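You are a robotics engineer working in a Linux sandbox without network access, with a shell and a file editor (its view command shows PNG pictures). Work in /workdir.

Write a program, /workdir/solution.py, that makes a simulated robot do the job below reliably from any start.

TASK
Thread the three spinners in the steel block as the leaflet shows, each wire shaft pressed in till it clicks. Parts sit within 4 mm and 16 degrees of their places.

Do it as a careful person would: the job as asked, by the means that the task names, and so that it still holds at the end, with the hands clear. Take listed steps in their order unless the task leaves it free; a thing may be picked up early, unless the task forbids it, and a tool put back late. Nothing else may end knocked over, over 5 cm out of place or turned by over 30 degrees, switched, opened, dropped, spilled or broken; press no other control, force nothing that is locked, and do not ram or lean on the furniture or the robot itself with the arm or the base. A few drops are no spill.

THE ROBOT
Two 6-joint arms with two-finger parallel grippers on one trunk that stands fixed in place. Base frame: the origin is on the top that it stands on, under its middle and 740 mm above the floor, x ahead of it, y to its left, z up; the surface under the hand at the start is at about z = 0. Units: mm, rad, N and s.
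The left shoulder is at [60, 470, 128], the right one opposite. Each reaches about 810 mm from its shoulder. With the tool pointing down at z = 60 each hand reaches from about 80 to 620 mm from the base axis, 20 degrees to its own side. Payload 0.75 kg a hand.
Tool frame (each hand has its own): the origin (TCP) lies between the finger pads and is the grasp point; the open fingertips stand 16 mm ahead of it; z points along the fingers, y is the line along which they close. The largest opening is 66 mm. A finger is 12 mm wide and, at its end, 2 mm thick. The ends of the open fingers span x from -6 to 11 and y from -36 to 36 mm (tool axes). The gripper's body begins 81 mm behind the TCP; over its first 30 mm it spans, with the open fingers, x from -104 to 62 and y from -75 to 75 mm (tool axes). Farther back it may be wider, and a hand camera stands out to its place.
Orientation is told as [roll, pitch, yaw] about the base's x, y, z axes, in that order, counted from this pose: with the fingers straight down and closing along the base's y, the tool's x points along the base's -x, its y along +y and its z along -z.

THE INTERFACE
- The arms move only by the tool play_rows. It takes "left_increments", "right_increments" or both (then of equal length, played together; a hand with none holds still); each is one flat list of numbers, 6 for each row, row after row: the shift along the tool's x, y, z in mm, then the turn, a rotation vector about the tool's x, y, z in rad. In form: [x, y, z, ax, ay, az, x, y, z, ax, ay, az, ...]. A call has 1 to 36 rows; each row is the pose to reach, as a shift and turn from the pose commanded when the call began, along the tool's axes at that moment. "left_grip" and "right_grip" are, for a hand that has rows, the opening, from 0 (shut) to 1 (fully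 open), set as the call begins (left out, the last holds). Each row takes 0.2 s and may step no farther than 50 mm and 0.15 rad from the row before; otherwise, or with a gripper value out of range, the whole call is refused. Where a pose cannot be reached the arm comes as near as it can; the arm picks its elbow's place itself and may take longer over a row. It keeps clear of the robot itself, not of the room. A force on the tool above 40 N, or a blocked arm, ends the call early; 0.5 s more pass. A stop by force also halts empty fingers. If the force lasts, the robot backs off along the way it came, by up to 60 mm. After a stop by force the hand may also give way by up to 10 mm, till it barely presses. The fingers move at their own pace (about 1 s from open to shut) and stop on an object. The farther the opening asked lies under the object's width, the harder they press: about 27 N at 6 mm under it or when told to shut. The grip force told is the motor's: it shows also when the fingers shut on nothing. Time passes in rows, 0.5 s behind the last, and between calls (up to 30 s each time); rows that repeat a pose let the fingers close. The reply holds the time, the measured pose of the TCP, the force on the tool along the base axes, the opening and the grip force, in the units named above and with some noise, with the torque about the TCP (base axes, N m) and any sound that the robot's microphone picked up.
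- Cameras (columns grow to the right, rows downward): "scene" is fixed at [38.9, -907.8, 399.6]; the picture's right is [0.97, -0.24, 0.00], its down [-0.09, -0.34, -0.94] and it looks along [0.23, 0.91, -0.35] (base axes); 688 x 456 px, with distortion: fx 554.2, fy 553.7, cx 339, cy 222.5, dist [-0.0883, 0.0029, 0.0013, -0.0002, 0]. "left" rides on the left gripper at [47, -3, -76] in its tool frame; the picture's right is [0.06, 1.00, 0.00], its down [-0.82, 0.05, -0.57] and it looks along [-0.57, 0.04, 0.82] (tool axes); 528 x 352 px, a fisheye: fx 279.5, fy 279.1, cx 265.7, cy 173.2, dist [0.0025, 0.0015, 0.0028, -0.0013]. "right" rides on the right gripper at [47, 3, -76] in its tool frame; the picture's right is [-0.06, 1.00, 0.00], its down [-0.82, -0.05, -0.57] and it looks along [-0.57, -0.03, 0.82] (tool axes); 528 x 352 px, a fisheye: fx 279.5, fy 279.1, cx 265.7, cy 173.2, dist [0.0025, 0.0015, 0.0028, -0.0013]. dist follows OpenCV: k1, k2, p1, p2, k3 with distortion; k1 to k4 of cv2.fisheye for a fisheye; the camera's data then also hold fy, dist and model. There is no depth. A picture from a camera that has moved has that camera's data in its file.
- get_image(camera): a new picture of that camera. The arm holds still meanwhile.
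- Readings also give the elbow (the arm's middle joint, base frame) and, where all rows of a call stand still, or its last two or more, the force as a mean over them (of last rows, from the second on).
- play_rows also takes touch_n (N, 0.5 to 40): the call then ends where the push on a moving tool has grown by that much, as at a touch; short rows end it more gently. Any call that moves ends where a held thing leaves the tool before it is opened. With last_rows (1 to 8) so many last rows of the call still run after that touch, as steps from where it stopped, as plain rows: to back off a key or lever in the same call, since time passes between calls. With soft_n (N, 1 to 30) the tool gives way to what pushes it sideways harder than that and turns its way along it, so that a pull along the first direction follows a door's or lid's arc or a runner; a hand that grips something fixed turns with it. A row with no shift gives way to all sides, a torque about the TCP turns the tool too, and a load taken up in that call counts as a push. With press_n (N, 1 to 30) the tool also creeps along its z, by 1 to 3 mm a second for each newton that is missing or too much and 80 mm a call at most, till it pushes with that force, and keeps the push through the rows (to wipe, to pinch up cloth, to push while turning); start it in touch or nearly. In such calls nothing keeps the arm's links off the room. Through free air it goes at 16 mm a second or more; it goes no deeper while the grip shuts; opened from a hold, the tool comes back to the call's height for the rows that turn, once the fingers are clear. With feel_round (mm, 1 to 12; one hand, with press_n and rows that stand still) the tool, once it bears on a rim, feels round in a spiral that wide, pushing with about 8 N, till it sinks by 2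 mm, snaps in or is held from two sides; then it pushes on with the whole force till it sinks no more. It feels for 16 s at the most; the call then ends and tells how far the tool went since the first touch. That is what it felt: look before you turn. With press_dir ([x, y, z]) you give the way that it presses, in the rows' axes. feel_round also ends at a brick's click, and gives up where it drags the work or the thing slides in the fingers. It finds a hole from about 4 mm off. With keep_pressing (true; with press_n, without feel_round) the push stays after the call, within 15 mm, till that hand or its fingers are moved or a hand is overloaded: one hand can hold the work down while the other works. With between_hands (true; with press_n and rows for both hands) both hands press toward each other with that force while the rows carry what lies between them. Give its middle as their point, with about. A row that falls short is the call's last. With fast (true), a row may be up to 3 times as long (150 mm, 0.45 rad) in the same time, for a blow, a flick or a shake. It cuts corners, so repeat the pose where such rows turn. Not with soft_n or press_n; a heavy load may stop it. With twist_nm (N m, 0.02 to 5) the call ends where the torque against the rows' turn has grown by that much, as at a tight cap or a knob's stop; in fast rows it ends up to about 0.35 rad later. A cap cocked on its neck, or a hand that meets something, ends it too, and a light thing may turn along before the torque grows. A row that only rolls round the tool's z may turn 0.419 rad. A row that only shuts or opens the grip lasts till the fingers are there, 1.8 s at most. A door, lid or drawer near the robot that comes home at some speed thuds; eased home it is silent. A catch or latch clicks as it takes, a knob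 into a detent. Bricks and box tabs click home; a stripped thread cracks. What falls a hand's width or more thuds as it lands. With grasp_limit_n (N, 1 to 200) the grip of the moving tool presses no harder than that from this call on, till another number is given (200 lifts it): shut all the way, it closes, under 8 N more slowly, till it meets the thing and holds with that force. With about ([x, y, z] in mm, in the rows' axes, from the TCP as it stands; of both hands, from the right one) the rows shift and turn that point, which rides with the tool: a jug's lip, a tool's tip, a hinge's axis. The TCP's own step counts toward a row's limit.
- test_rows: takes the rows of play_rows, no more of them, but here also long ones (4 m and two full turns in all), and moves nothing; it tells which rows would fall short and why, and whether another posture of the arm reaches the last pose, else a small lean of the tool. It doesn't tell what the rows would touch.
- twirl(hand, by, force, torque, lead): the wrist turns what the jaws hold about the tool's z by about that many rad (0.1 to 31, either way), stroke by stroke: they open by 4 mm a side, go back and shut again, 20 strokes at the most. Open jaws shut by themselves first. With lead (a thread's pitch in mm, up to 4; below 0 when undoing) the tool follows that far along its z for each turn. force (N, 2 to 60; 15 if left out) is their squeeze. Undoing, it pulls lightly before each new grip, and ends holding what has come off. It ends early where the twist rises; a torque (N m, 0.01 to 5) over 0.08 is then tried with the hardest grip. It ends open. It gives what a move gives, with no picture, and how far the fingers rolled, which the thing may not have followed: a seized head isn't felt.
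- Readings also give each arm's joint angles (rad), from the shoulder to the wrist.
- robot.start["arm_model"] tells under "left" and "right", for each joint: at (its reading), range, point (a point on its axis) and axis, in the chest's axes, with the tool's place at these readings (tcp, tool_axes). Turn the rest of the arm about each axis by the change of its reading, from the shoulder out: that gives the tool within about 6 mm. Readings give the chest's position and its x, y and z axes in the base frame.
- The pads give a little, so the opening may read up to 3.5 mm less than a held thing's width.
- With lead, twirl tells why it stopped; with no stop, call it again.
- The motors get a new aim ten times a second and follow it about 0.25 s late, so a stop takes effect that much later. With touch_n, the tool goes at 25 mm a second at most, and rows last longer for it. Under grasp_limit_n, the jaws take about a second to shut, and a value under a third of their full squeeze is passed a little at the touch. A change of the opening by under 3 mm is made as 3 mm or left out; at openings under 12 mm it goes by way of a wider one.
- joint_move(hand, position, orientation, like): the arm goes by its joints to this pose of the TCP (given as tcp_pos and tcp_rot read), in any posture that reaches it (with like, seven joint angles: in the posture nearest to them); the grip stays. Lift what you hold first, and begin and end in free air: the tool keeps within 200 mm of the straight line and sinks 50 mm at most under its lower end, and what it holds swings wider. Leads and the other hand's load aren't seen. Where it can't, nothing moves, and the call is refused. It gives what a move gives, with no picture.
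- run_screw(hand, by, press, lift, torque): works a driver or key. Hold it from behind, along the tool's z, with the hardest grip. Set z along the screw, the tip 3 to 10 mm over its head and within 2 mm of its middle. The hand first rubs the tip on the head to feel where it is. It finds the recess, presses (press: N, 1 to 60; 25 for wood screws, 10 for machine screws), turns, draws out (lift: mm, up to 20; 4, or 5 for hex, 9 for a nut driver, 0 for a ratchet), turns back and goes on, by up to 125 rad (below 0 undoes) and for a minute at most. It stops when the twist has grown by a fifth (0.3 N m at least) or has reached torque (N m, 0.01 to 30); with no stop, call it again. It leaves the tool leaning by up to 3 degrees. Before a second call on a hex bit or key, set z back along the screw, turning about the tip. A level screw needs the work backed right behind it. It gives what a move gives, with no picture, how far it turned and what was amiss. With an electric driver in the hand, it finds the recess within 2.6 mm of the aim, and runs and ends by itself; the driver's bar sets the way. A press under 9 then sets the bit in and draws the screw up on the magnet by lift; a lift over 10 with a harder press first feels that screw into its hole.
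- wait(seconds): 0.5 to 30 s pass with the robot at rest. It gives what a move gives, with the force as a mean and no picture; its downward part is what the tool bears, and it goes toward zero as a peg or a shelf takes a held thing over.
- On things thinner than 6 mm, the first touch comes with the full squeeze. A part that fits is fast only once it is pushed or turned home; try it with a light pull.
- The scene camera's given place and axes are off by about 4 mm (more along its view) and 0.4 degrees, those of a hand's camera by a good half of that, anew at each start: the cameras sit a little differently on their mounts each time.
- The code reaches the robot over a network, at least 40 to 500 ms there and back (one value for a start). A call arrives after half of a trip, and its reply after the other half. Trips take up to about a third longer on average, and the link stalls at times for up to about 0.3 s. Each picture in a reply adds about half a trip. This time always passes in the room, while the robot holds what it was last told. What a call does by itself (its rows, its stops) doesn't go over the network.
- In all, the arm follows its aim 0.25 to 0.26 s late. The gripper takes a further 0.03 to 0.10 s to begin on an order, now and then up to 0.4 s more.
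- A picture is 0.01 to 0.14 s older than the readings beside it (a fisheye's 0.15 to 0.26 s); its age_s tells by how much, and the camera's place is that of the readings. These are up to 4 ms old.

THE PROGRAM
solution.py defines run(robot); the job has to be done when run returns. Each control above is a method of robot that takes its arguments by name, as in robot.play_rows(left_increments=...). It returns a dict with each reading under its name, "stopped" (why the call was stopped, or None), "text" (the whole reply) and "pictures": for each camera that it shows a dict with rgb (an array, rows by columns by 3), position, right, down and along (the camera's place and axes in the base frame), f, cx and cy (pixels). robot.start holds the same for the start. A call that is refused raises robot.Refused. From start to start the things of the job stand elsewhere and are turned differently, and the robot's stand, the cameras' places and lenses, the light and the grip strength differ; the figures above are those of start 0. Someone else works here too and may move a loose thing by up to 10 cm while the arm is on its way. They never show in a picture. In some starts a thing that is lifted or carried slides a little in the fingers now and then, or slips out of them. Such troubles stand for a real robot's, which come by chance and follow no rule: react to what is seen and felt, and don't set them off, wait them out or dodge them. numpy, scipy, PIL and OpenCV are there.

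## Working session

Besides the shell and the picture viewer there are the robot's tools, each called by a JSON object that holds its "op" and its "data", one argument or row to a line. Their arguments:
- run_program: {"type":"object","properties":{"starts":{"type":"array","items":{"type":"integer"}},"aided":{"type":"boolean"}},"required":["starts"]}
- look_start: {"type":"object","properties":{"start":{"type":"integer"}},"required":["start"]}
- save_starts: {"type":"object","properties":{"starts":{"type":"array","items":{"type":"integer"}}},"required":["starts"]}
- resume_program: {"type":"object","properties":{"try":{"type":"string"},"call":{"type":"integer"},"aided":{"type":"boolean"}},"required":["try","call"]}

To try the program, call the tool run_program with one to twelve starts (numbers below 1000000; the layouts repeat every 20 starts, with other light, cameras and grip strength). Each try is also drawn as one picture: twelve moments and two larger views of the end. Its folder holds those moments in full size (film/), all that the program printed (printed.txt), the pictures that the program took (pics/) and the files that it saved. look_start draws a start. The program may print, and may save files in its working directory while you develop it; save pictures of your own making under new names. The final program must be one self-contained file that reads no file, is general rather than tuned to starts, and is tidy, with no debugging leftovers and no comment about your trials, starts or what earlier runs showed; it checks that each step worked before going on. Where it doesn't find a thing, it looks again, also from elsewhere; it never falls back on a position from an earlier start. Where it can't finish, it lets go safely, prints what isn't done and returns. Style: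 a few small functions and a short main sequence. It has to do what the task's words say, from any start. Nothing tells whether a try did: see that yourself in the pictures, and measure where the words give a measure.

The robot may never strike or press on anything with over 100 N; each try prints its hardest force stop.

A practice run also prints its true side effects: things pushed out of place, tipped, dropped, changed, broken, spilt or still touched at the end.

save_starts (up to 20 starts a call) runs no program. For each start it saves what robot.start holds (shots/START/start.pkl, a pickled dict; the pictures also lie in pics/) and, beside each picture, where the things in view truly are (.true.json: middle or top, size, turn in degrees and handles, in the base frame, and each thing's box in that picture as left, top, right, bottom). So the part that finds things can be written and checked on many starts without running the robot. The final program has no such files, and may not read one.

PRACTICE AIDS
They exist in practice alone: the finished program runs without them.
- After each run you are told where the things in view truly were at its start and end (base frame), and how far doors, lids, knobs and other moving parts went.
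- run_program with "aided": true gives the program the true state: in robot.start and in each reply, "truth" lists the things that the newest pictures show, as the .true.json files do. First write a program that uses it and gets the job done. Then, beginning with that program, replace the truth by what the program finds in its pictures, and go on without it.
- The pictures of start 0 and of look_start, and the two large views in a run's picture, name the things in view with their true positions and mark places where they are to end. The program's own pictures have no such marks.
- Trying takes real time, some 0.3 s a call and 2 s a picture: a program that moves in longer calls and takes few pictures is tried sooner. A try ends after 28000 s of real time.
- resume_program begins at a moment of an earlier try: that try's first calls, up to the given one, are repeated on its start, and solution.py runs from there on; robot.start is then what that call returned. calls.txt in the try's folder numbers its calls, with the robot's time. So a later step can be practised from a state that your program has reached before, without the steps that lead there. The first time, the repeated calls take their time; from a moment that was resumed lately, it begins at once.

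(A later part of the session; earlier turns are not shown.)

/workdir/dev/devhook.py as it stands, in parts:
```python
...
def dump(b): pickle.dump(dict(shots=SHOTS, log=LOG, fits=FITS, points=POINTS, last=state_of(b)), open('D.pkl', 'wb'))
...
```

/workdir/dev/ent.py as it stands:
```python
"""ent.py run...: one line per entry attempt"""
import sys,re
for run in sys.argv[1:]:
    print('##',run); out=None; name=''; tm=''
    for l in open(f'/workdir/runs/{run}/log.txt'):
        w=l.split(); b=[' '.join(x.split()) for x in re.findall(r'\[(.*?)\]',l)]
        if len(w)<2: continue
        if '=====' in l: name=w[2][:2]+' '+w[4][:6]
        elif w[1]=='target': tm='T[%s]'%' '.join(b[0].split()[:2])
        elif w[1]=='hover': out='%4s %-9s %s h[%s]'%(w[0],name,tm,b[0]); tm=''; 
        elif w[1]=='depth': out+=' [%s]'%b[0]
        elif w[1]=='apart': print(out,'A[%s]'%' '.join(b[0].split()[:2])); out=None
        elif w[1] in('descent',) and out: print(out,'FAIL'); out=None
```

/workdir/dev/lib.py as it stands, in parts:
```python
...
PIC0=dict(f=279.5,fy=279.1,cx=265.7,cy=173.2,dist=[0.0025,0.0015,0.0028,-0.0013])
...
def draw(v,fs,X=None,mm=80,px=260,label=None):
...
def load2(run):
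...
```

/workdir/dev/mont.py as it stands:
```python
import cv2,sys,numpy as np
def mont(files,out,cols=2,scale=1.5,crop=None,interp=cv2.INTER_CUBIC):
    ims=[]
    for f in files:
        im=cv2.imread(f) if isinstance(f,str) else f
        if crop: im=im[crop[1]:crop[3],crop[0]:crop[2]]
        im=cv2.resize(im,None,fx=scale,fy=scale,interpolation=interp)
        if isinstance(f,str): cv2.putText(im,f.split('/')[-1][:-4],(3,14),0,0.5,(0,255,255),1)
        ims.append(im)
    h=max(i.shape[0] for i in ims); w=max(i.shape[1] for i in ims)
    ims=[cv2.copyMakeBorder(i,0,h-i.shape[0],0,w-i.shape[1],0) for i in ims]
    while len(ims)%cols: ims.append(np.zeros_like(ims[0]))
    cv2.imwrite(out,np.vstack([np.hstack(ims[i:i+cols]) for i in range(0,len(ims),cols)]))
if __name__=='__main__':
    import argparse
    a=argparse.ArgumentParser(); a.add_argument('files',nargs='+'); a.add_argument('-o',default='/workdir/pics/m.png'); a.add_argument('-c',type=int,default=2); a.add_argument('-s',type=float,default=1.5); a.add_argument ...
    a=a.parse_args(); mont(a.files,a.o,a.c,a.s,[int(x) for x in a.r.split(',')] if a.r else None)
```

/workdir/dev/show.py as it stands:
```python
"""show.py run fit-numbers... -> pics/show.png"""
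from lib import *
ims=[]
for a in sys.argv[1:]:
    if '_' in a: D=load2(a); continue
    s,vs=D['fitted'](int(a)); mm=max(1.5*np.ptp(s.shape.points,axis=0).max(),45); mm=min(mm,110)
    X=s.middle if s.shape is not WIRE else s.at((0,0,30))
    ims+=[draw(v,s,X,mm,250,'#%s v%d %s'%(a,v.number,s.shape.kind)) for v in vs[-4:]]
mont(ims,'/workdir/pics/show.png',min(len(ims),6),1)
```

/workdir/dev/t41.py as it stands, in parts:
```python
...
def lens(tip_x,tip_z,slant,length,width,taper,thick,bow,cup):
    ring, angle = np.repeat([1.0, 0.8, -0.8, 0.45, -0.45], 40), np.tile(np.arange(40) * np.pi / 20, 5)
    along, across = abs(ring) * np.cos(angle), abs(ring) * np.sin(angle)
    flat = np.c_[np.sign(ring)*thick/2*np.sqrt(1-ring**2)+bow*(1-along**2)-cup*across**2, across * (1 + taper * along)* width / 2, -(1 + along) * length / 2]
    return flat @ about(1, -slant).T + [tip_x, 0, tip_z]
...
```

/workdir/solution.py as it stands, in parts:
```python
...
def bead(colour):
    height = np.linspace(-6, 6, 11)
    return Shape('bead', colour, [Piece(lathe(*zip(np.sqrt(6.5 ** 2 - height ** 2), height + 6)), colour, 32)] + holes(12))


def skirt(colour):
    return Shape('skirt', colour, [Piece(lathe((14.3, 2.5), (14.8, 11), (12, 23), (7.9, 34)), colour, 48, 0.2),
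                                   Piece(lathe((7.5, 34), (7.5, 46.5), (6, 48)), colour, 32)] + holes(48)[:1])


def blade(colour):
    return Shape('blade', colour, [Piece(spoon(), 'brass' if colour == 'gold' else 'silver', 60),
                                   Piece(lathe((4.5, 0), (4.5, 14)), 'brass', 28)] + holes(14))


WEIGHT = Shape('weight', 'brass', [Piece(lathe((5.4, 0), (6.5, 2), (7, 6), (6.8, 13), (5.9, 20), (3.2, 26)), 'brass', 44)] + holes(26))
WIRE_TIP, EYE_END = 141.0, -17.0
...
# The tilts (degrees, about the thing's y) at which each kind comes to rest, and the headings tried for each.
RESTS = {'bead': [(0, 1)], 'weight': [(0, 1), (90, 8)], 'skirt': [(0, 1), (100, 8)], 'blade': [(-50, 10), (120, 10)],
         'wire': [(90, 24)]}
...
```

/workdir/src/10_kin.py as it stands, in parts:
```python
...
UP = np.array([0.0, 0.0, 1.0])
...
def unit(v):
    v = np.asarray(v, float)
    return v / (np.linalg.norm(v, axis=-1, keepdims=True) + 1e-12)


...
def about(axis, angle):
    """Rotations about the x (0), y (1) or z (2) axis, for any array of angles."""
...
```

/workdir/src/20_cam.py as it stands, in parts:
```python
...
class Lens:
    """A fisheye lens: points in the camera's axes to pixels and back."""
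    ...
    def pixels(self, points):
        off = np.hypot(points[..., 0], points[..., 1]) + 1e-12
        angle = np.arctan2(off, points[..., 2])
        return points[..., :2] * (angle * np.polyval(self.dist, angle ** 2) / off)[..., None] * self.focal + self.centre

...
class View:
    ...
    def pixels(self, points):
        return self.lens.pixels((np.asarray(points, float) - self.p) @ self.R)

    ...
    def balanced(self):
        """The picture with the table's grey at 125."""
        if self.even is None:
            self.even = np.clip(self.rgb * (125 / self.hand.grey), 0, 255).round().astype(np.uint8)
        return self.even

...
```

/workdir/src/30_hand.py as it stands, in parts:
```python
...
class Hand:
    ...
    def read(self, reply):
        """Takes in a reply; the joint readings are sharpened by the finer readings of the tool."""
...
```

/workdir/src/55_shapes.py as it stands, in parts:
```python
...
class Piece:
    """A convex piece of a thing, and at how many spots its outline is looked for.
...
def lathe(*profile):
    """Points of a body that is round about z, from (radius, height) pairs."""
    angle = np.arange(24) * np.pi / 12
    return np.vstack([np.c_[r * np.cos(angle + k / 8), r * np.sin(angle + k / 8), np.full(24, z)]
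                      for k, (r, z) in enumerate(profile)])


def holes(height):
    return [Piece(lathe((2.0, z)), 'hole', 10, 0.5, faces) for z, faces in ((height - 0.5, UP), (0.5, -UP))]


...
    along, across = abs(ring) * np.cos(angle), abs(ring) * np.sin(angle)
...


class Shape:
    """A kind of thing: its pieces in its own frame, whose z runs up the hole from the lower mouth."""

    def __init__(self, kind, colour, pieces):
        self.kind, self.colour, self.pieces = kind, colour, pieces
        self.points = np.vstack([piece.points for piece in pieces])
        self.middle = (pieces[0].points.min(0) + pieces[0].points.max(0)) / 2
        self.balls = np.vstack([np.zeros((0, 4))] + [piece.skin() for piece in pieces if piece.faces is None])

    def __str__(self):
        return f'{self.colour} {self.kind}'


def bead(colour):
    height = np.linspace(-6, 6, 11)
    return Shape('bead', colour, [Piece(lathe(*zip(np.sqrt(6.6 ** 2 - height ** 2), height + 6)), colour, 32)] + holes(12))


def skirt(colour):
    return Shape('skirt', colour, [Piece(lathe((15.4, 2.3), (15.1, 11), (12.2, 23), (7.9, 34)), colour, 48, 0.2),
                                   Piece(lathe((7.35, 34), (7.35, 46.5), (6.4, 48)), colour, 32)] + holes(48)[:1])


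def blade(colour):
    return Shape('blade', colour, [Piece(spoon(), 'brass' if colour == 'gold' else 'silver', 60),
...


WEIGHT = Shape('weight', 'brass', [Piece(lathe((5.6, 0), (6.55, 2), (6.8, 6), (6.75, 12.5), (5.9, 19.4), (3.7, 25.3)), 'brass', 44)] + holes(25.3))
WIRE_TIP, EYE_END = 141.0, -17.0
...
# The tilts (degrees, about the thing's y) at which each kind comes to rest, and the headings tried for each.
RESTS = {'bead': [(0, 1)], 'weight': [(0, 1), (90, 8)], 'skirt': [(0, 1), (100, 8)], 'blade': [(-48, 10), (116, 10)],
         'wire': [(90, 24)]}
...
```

View /workdir/pics/show.png

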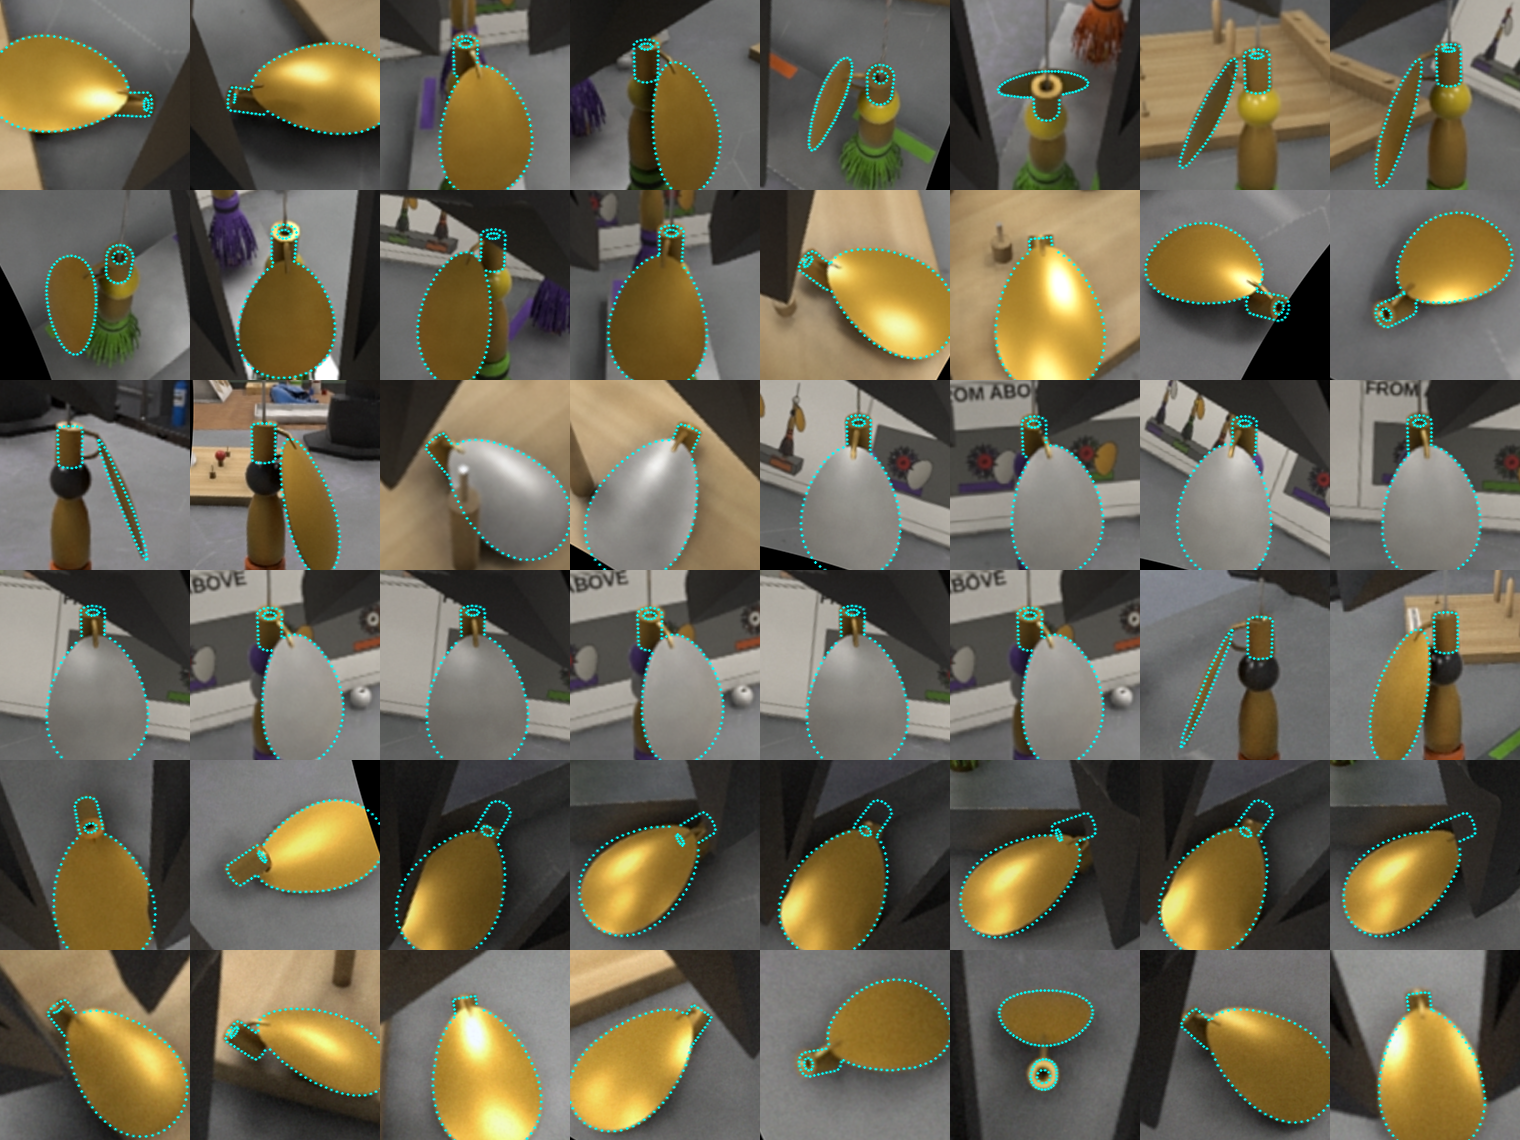

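```bash
cd /workdir
python3 - <<'EOF'
s=open('src/55_shapes.py').read()
a=s.index("def spoon("); b=s.index("class Shape:")
s=s[:a]+'''def spoon():
    """Points of the blade's egg-shaped lens; it hangs toward +x."""
    ring, angle = np.repeat([1.0, 0.75, -0.75], 40), np.tile(np.arange(40) * np.pi / 20, 3)
    along, across = abs(ring) * np.cos(angle), abs(ring) * np.sin(angle)
    flat = np.c_[1.8 * np.sign(ring) * np.sqrt(1 - ring ** 2), 16.05 * across * (1 + 0.21 * along), -22.9 * (1 + along)]
    return flat @ about(1, -0.39).T + [8.87, 0, 8.3]


'''+s[b:]
s=s.replace("Piece(lathe((4.5, 0), (4.5, 14)), 'brass', 28)] + holes(14))","Piece(lathe((3.9, 0), (3.9, 11.8)), 'brass', 28)] + holes(11.8))")
s=s.replace("lathe((5.4, 0), (6.5, 2), (7, 6), (6.8, 13), (5.9, 20), (3.2, 26)), 'brass', 44)] + holes(26))","lathe((5.6, 0), (6.55, 2), (6.8, 6), (6.75, 12.5), (5.9, 19.4), (3.7, 25.3)), 'brass', 44)] + holes(25.3))")
s=s.replace("lathe((14.3, 2.5), (14.8, 11), (12, 23), (7.9, 34))","lathe((15.4, 2.3), (15.1, 11), (12.2, 23), (7.9, 34))").replace("lathe((7.5, 34), (7.5, 46.5), (6, 48))","lathe((7.35, 34), (7.35, 46.5), (6.4, 48))")
s=s.replace("np.sqrt(6.5 ** 2 - height ** 2)","np.sqrt(6.6 ** 2 - height ** 2)")
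s=s.replace("'blade': [(-50, 10), (120, 10)]","'blade': [(-48, 10), (116, 10)]")
open('src/55_shapes.py','w').write(s)
EOF
for r in 9 1 3 0; do awk '/=====/{n=$4" "$5} /sharpen/{s=$0; sub(/.*tilt/,"tilt",s)} /  shut/{sh=$0; sub(/.*shut/,"",sh)} /in hand y/{y=$5; f=1} /held score/&&f{f=0; l=$0; sub(/.*held score/,"",l); print n,"|",s,"| y",y,"|",sh,"|",l}' runs/031_start$r/log.txt; done | sed -e 's/  */ /g' -e 's/match [0-9.]*//; s/op .*//; s/\[ /[/g' | grep -v wire | cut -c1-200
```

```text
purple skirt | tilt 2.2 low 14.5 #24 | y -0.4 | 13.9 off [-0.6 0.4 0.6] [-0.0 -0.1 -0.1] | 0.37  moved [-0.0 0.1 -1.5] turned [1.5 0.0 0.2] y 0.15 lean 50 
green skirt | tilt 0.6 low 20.6 #31 | y -0.1 | 13.9 off [-0.3 0.1 -0.8] [-0.0 0.2 0.3] | 0.29  moved [0.0 0.0 -0.4] turned [1.6 -0.0 -0.9] y 0.02 lean 40 
orange skirt | tilt 106.3 low -0.7 #38 | y 0.0 | 13.6 off [-0.2 0.0 -0.4] [0.2 0.1 -0.0] | 0.54  moved [-0.0 0.2 2.2] turned [-0.1 -0.0 -0.5] y 0.20 lean 100 
brass weight | tilt 91.3 low 1.2 #45 | y -0.2 | 12.6 off [0.8 0.1 1.0] [-0.3 0.2 -0.0] | 0.51  moved [-0.0 0.3 -0.6] turned [-0.0 -0.0 0.3] y 0.30 lean 80 
brass weight | tilt 0.1 low 13.2 #52 | y -0.3 | 12.2 off [0.0 0.4 -1.7] [-0.0 0.2 -0.2] | 0.44  moved [0.0 0.3 -0.0] turned [-0.2 -0.0 -0.5] y 0.26 lean 40 
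brass weight | tilt 0.0 low 12.6 #59 | y -0.6 | 12.6 off [0.8 0.6 0.3] [-0.1 0.1 -0.2] | 0.51  moved [-0.0 0.3 -0.1] turned [-0.2 0.0 -0.3] y 0.28 lean 30 
white bead | tilt 0.0 low 20.1 #66 | y -0.3 | 11.9 off [0.6 0.3 1.0] [-0.3 -0.4 -0.1] | 0.02  moved [-1.6 0.2 -6.2] turned [0.2 -51.3 0.6] y 0.22 lean -31 
white bead | tilt 0.0 low 19.7 #79 | y -0.2 | 11.6 off [-0.7 0.2 -0.2] [-0.2 -0.0 -0.4] | 0.05  moved [-0.0 0.0 0.3] turned [0.3 0.0 -0.5] y 0.04 lean 20 
yellow bead | tilt 0.0 low 20.4 #86 | y -0.3 | 11.9 off [-0.2 0.3 0.8] [0.1 -0.1 -0.2] | 0.06  moved [-0.0 0.1 -1.0] turned [0.1 0.0 0.8] y 0.09 lean 20 
black bead | tilt 0.0 low 20.1 #93 | y 0.0 | 11.9 off [-1.0 -0.0 0.0] [0.1 -0.1 -0.0] | 0.45  moved [-0.0 0.1 0.4] turned [-0.8 0.0 0.3] y 0.11 lean 20 
purple bead | tilt 0.0 low 19.6 #100 | y -0.8 | 11.9 off [-0.2 0.7 1.1] [-0.1 0.0 -0.0] | 0.66  moved [-0.0 0.0 -0.2] turned [-0.0 0.0 -0.7] y 0.03 lean 20 
gold blade | tilt 59.7 low -0.3 #107 | y -0.1 | 7.1 off [0.1 0.1 0.3] [-0.2 -0.1 -0.2] | 0.38  moved [-0.1 -0.0 -0.5] turned [1.2 -0.0 0.9] y -0.05 lean 40 
gold blade | tilt 43.6 low 9.0 #119 | y 0.1 | 30.9 off [-0.1 -0.1 0.3] [-0.1 -0.2 -0.2] | 0.53  moved [-0.0 0.2 -0.7] turned [0.5 -0.0 -0.1] y 0.16 lean 40 
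gold blade | tilt 45.8 low -3.9 #132 | y 0.4 | 7.1 off [-1.2 -0.3 -1.4] [0.0 -0.1 0.3] | 0.32  moved [-0.0 -0.1 1.0] turned [-1.0 0.1 -5.8] y -0.08 lean -40 
silver blade | tilt 45.4 low 10.5 #139 | y 0.9 | 7.1 off [0.4 -0.9 1.3] [0.1 0.2 0.1] | 0.18  moved [-0.0 -0.4 -1.4] turned [1.4 -0.0 0.6] y -0.37 lean 50 
orange skirt | tilt 1.4 low 14.9 #27 | y -0.7 | 13.9 off [-0.6 0.6 -1.0] [-0.1 0.0 0.2] | 0.34  moved [0.0 0.7 -0.1] turned [-0.9 0.0 -1.8] y 0.65 lean 70 
green skirt | tilt 1.7 low 17.0 #37 | y -0.4 | 13.3 off [0.6 0.4 -0.2] [0.1 0.2 -0.0] | 0.30  moved [-0.0 0.3 -1.9] turned [1.3 0.0 -2.3] y 0.28 lean 60 
purple skirt | tilt 8.1 low 16.0 #44 | y 0.4 | 15.0 off [0.6 -0.3 0.4] [0.1 -0.1 0.1] | 0.45  moved [0.0 0.5 0.5] turned [0.2 0.0 1.4] y 0.49 lean 40 
brass weight | tilt 0.1 low 13.2 #54 | y 0.8 | 12.6 off [-0.2 -0.8 1.9] [0.1 0.0 0.3] | 0.55  moved [0.0 0.6 -0.6] turned [1.1 -0.0 -0.2] y 0.63 lean 40 
brass weight | tilt 0.0 low 12.7 #61 | y 1.4 | 12.2 off [0.5 -1.4 0.7] [0.1 -0.1 -0.1] | 0.58  moved [0.0 0.6 -0.2] turned [0.1 0.0 -0.5] y 0.59 lean 50 
brass weight | tilt 0.0 low 12.9 #68 | y -0.2 | 12.6 off [0.6 0.2 1.5] [-0.0 -0.2 0.2] | 0.54  moved [0.0 0.5 -0.3] turned [0.3 -0.0 -0.5] y 0.54 lean 40 
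black bead | tilt 0.0 low 19.9 #78 | y -0.5 | 11.6 off [-0.1 0.4 0.7] [-0.3 0.1 -0.1] | 0.49  moved [0.0 -0.3 -0.3] turned [-0.9 -0.0 0.2] y -0.29 lean 20 
yellow bead | tilt 0.0 low 20.0 #91 | y 0.0 | 11.6 off [-1.0 -0.0 1.4] [0.0 -0.2 -0.0] | 0.07  moved [-0.0 -0.3 0.0] turned [0.1 0.0 1.2] y -0.31 lean 20 
white bead | tilt 0.0 low 20.0 #105 | y 0.1 | 11.9 off [0.0 -0.1 1.3] [0.1 -0.1 0.1] | 0.03  moved [-0.0 0.0 -4.8] turned [-0.1 -0.0 -0.7] y 0.04 lean 20 
orange skirt | tilt 2.6 low 15.2 #21 | y 0.7 | 14.7 off [-1.2 -0.7 0.6] [0.0 -0.1 -0.2] | 0.40  moved [-0.0 0.0 0.4] turned [-0.1 0.0 1.0] y 0.02 lean 40 
green skirt | tilt 102.5 low 2.7 #28 | y -0.2 | 29.3 off [-0.3 0.2 1.3] [0.0 -0.0 -0.1] | 0.45  moved [-1.8 -0.1 2.9] turned [-0.3 -1.7 2.1] y -0.06 lean -112 
green skirt | tilt 100.3 low 1.8 #31 | y 0.1 | 13.6 off [0.1 -0.1 0.7] [-0.2 -0.2 -0.2] | 0.45  moved [-0.0 -0.1 0.6] turned [0.1 0.0 1.0] y -0.07 lean 80 
purple skirt | tilt 1.6 low 15.4 #38 | y 0.6 | 13.5 off [-0.2 -0.6 0.5] [0.2 0.2 0.0] | 0.46  moved [-0.0 0.1 0.2] turned [0.8 0.0 0.2] y 0.07 lean 40 
brass weight | tilt 90.3 low 1.9 #48 | y 0.5 | 12.7 off [-0.4 -0.4 -2.0] [0.3 -0.3 -0.0] | 0.50  moved [0.0 -0.0 1.8] turned [0.0 -0.0 0.2] y -0.04 lean 80 
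brass weight | tilt 0.0 low 13.4 #62 | y 0.6 | 12.7 off [-0.4 -0.5 0.1] [0.1 0.1 -0.5] | 0.53  moved [-0.0 0.1 -0.2] turned [0.7 0.0 -2.1] y 0.07 lean 30 
brass weight | tilt 0.1 low 13.1 #69 | y -0.1 | 12.5 off [0.2 0.1 0.6] [-0.0 0.1 -0.1] | 0.55  moved [-0.0 0.0 -0.1] turned [-0.1 0.0 0.5] y 0.03 lean 20 
black bead | tilt 0.0 low 19.4 #76 | y 0.1 | 11.8 off [-0.2 -0.1 0.6] [0.1 0.1 0.1] | 0.47  moved [0.0 -0.0 0.3] turned [-0.4 -0.0 0.6] y -0.04 lean 10 
yellow bead | tilt 0.0 low 19.1 #86 | y 0.1 | 12.0 off [-0.3 -0.1 -0.5] [-0.0 0.0 -0.3] | 0.11  moved [-0.0 0.1 -0.3] turned [0.8 0.0 2.1] y 0.06 lean 10 
white bead | tilt 0.0 low 19.6 #93 | y -0.7 | 12.0 off [-0.1 0.7 0.1] [-0.0 0.0 -0.1] | 0.01  moved [-0.0 -0.1 0.1] turned [0.0 -0.0 -0.6] y -0.15 lean 30 
gold blade | tilt 43.5 low 10.3 #100 | y -1.0 | 7.3 off [-0.1 1.0 1.0] [-0.2 -0.1 0.4] | 0.62  moved [1.3 0.1 -5.2] turned [1.9 16.4 -5.0] y 0.10 lean 27 
gold blade | tilt 122.1 low -0.3 #113 | y 0.4 | 7.3 off [0.2 -0.4 1.8] [0.0 0.1 0.1] | 0.50  moved [-0.1 0.5 0.7] turned [-3.5 0.1 -0.8] y 0.49 lean 100 
orange skirt | tilt 1.2 low 12.6 #27 | y -0.6 | 16.9 off [0.6 0.6 0.4] [-0.1 0.0 -0.1] | 0.27  moved [0.0 -0.2 -0.4] turned [1.5 -0.0 -1.4] y -0.22 lean 40 
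green skirt | tilt 0.3 low 15.1 #40 | y -0.3 | 14.4 off [-0.6 0.3 0.8] [0.1 -0.1 -0.0] | 0.43  moved [-0.0 -0.1 -0.4] turned [-0.6 0.0 0.5] y -0.09 lean 40 
purple skirt | tilt 74.0 low 2.7 #47 | y -0.5 | 13.7 off [-1.6 0.5 -0.0] [-0.2 -0.3 0.3] | 0.45  moved [-0.0 -0.4 1.6] turned [0.0 0.0 0.4] y -0.40 lean 90 
purple skirt | tilt 103.9 low 1.8 #54 | y 0.3 | 14.0 off [0.7 -0.2 0.3] [0.1 0.2 -0.3] | 0.41  moved [-0.0 -0.2 0.2] turned [0.1 0.0 0.4] y -0.20 lean 80 
brass weight | tilt 0.0 low 11.9 #61 | y 0.4 | 12.6 off [0.5 -0.4 0.4] [0.2 0.1 -0.0] | 0.53  moved [0.0 -0.4 0.2] turned [-0.1 0.0 0.8] y -0.41 lean 40 
brass weight | tilt 0.0 low 2.0 #68 | y -0.7 | 13.0 off [-0.2 0.7 0.5] [0.0 -0.1 0.1] | 0.55  moved [0.0 -0.3 0.1] turned [-0.4 -0.0 -0.9] y -0.31 lean 20 
brass weight | tilt 85.8 low 1.0 #75 | y -0.1 | 12.6 off [-0.7 0.1 0.7] [-0.1 -0.0 -0.4] | 0.49  moved [0.0 -0.3 0.5] turned [-0.0 0.0 -0.0] y -0.28 lean 90 
black bead | tilt 0.0 low 20.2 #82 | y -0.4 | 11.9 off [-0.4 0.3 1.3] [-0.1 0.1 -0.0] | 0.30  moved [0.0 0.2 -0.5] turned [0.1 0.0 -0.1] y 0.23 lean 60 
yellow bead | tilt 0.0 low 21.5 #92 | y 0.2 | 11.5 off [-0.8 -0.2 -0.0] [0.1 0.1 -0.2] | 0.02  moved [-0.0 0.1 -0.5] turned [0.8 -0.0 -0.3] y 0.12 lean 30 
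white bead | tilt 0.0 low 21.5 #102 | y -0.0 | 11.5 off [-0.3 0.0 0.7] [-0.0 0.0 -0.2] | 0.09  moved [-0.0 0.5 0.1] turned [0.2 -0.0 -0.1] y 0.46 lean 20 
gold blade | tilt 44.5 low 10.8 #116 | y 0.3 | 6.8 off [1.1 -0.3 1.0] [0.2 0.3 0.0] | 0.37  moved [0.0 0.1 0.9] turned [0.9 -0.0 0.4] y 0.14 lean 40 
gold blade | tilt 43.6 low 0.1 #132 | y 1.0 | 7.2 off [-0.4 -1.0 -0.9] [-0.0 0.1 -0.4] | 0.49  moved [0.0 0.8 0.1] turned [-1.8 0.0 -0.7] y 0.83 lean 50 
gold blade | tilt 44.5 low -3.3 #155 | y -0.1 | 7.2 off [-0.2 0.1 1.7] [-0.1 0.1 0.0] | 0.25  moved [0.0 0.1 0.4] turned [-2.2 0.1 -2.7] y 0.14 lean -50 
gold blade | tilt 44.4 low -2.5 #163 | y -0.0 | 7.2 off [0.1 0.0 1.1] [-0.1 0.4 -0.1] | 0.26  moved [0.0 0.2 1.0] turned [-1.9 0.1 -1.8] y 0.23 lean -50 
gold blade | tilt 44.7 low -3.5 #170 | y 0.5 | 7.2 off [-0.3 -0.5 0.5] [0.2 0.1 0.3] | 0.30  moved [-0.0 1.2 0.6] turned [0.9 0.0 4.4] y 1.18 lean -50 
```

```bash
cd /workdir/dev && export OPENBLAS_NUM_THREADS=1 && sed -n '/orange brass weight/,/green brass/p' ../runs/031_start3/log.txt | grep -E "plan|held|loose" | cut -c1-150; python3 show.py 031_start3 48 49 50 51 53 56 59 60 031_start9 45 47 48; python3 - <<'EOF'
import sys; sys.path.insert(0,'/workdir/dev')
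from lib import *
D=load2('031_start3'); ims=[]
for k in (48,50,51,53,56,59,60):
    s,vs=D['fitted'](k)
    for v in vs[:2 if k==48 else 1]: ims.append(draw(v,s,s.middle,36,375,str(k)))
mont(ims,'/workdir/pics/show.png',4,1)
EOF
```

```text
  680  plan left brass weight at [444.6 245.5   6.9] tilt 88 cost 1.1 w14 op27 lean 80 slant 8 pad [ 2.5 12.5]
  689   replanned left brass weight at [444.8 245.5   8.9] tilt 90 cost 1.1 w14 op27 lean 80 slant 10 pad [ 0.0 10.5]
  703    loose score 0.53 match 0.58 moved [ 1.0  0.0 -2.2] turned [-0.0 -7.5  0.4]
  703   held score 0.50 match 0.55 moved [ 0.0 -0.0  1.8] turned [ 0.0 -0.0  0.2] y -0.04 lean 80 op 12.7 #50
  713    loose score 0.35 match 0.41 moved [1.5 0.6 1.3] turned [-0.1  8.3  1.4]
  713   held score 0.32 match 0.37 moved [0.0 0.3 0.0] turned [-1.4  0.0 -3.5] y 0.24 lean 80 op 12.7 #51
  727    loose score 0.31 match 0.36 moved [1.4 0.1 0.8] turned [ 0.6  3.0 -0.1]
  727   held score 0.29 match 0.34 moved [ 0.0 -0.0  0.0] turned [ 0.3  0.0 -2.0] y 0.23 lean 80 op 12.7 #53
  733    loose score 0.31 match 0.37 moved [1.1 0.4 1.7] turned [ 1.0 12.8 -0.5]
  733   held score 0.33 match 0.39 moved [0.0 0.2 0.2] turned [ 0.3  0.1 -2.2] y 0.39 lean 81 op 12.7 #54
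  750    loose score 0.35 match 0.41 moved [ 1.5 -0.2  0.5] turned [-0.1  1.3  1.9]
  750   held score 0.28 match 0.34 moved [ 0.0 -0.2 -0.1] turned [-0.2  0.0 -0.3] y 0.18 lean 81 op 12.7 #56
  756    loose score 0.36 match 0.42 moved [1.1 0.4 1.6] turned [ 0.6 12.3  3.5]
  756   held score 0.35 match 0.42 moved [0.0 0.3 0.2] turned [0.9 0.0 3.6] y 0.51 lean 81 op 12.7 #57
  769    loose score 0.35 match 0.43 moved [ 1.5 -0.2  0.5] turned [-1.2  1.0  0.5]
  769   held score 0.33 match 0.40 moved [ 0.0  0.1 -0.2] turned [0.2 0.0 1.0] y 0.63 lean 81 op 12.7 #59
  792    loose score 0.33 match 0.39 moved [ 0.8 -0.4  1.0] turned [-1.7  8.4 -2.1]
  792   held score 0.30 match 0.37 moved [ 0.0 -0.2  0.1] turned [-0.8  0.0 -2.0] y 0.41 lean 81 op 12.7 #60
```

View /workdir/pics/show.png

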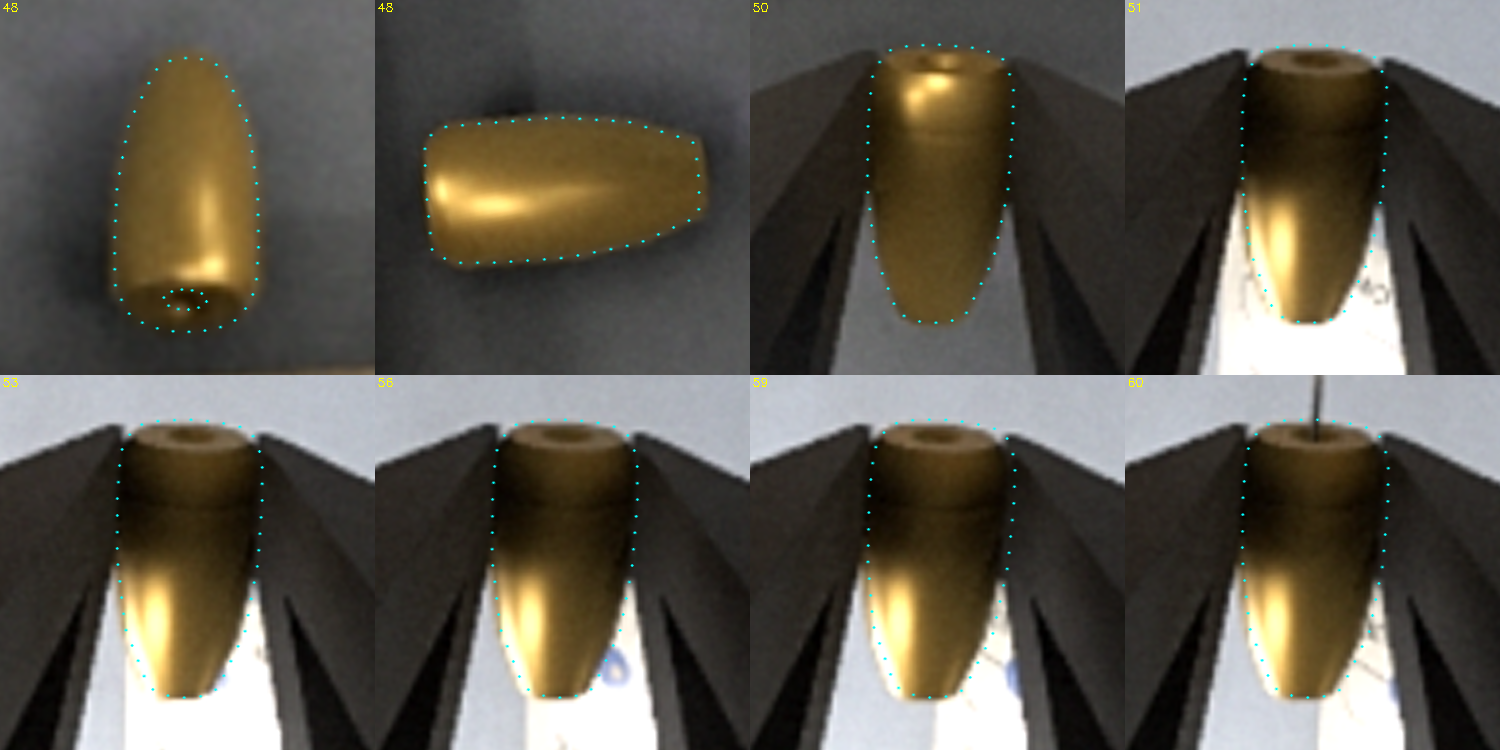

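```bash
cd /workdir/dev && export OPENBLAS_NUM_THREADS=1 && cat > t42.py <<'EOF'
from lib import *
T=[]
for r in (9,1,3,0):
    D=load2('031_start%d'%r); last={}
    for k,f in enumerate(D['fits']):
        if f['shape'].startswith('tip'):
            s,vs=D['fitted'](k)
            for v in vs: v.balanced()
            T.append((r,k,s.shape.colour,s.p,s.shape.points,[(v.p,v.R,v.even,v.clear) for v in vs]))
pickle.dump(T,open('/tmp/tips.pkl','wb')); lens=Lens(PIC0); ims=[]
for r,k,c,p,pts,vs in T[::2]:
    for vp,vR,img,_ in vs:
        side=unit(np.cross(p-vp,UP)); G=p+np.linspace(146,90,112)[:,None,None]*UP+np.linspace(-5,5,60)[None,:,None]*side
        u=lens.pixels((G-vp)@vR).astype(np.float32); im=cv2.remap(img,u[...,0],u[...,1],cv2.INTER_CUBIC)[...,::-1].astype(float)
        im=np.clip((im-np.median(im))*2.5+128,0,255).astype(np.uint8); im[:4,30]=im[-4:,30]=(0,0,255); im[:,0]=255; ims.append(cv2.resize(im,(60,200)))
print(len(T)); mont(ims[:100],'/workdir/pics/show.png',24,1)
EOF
python3 t42.py
```

```text
85
```

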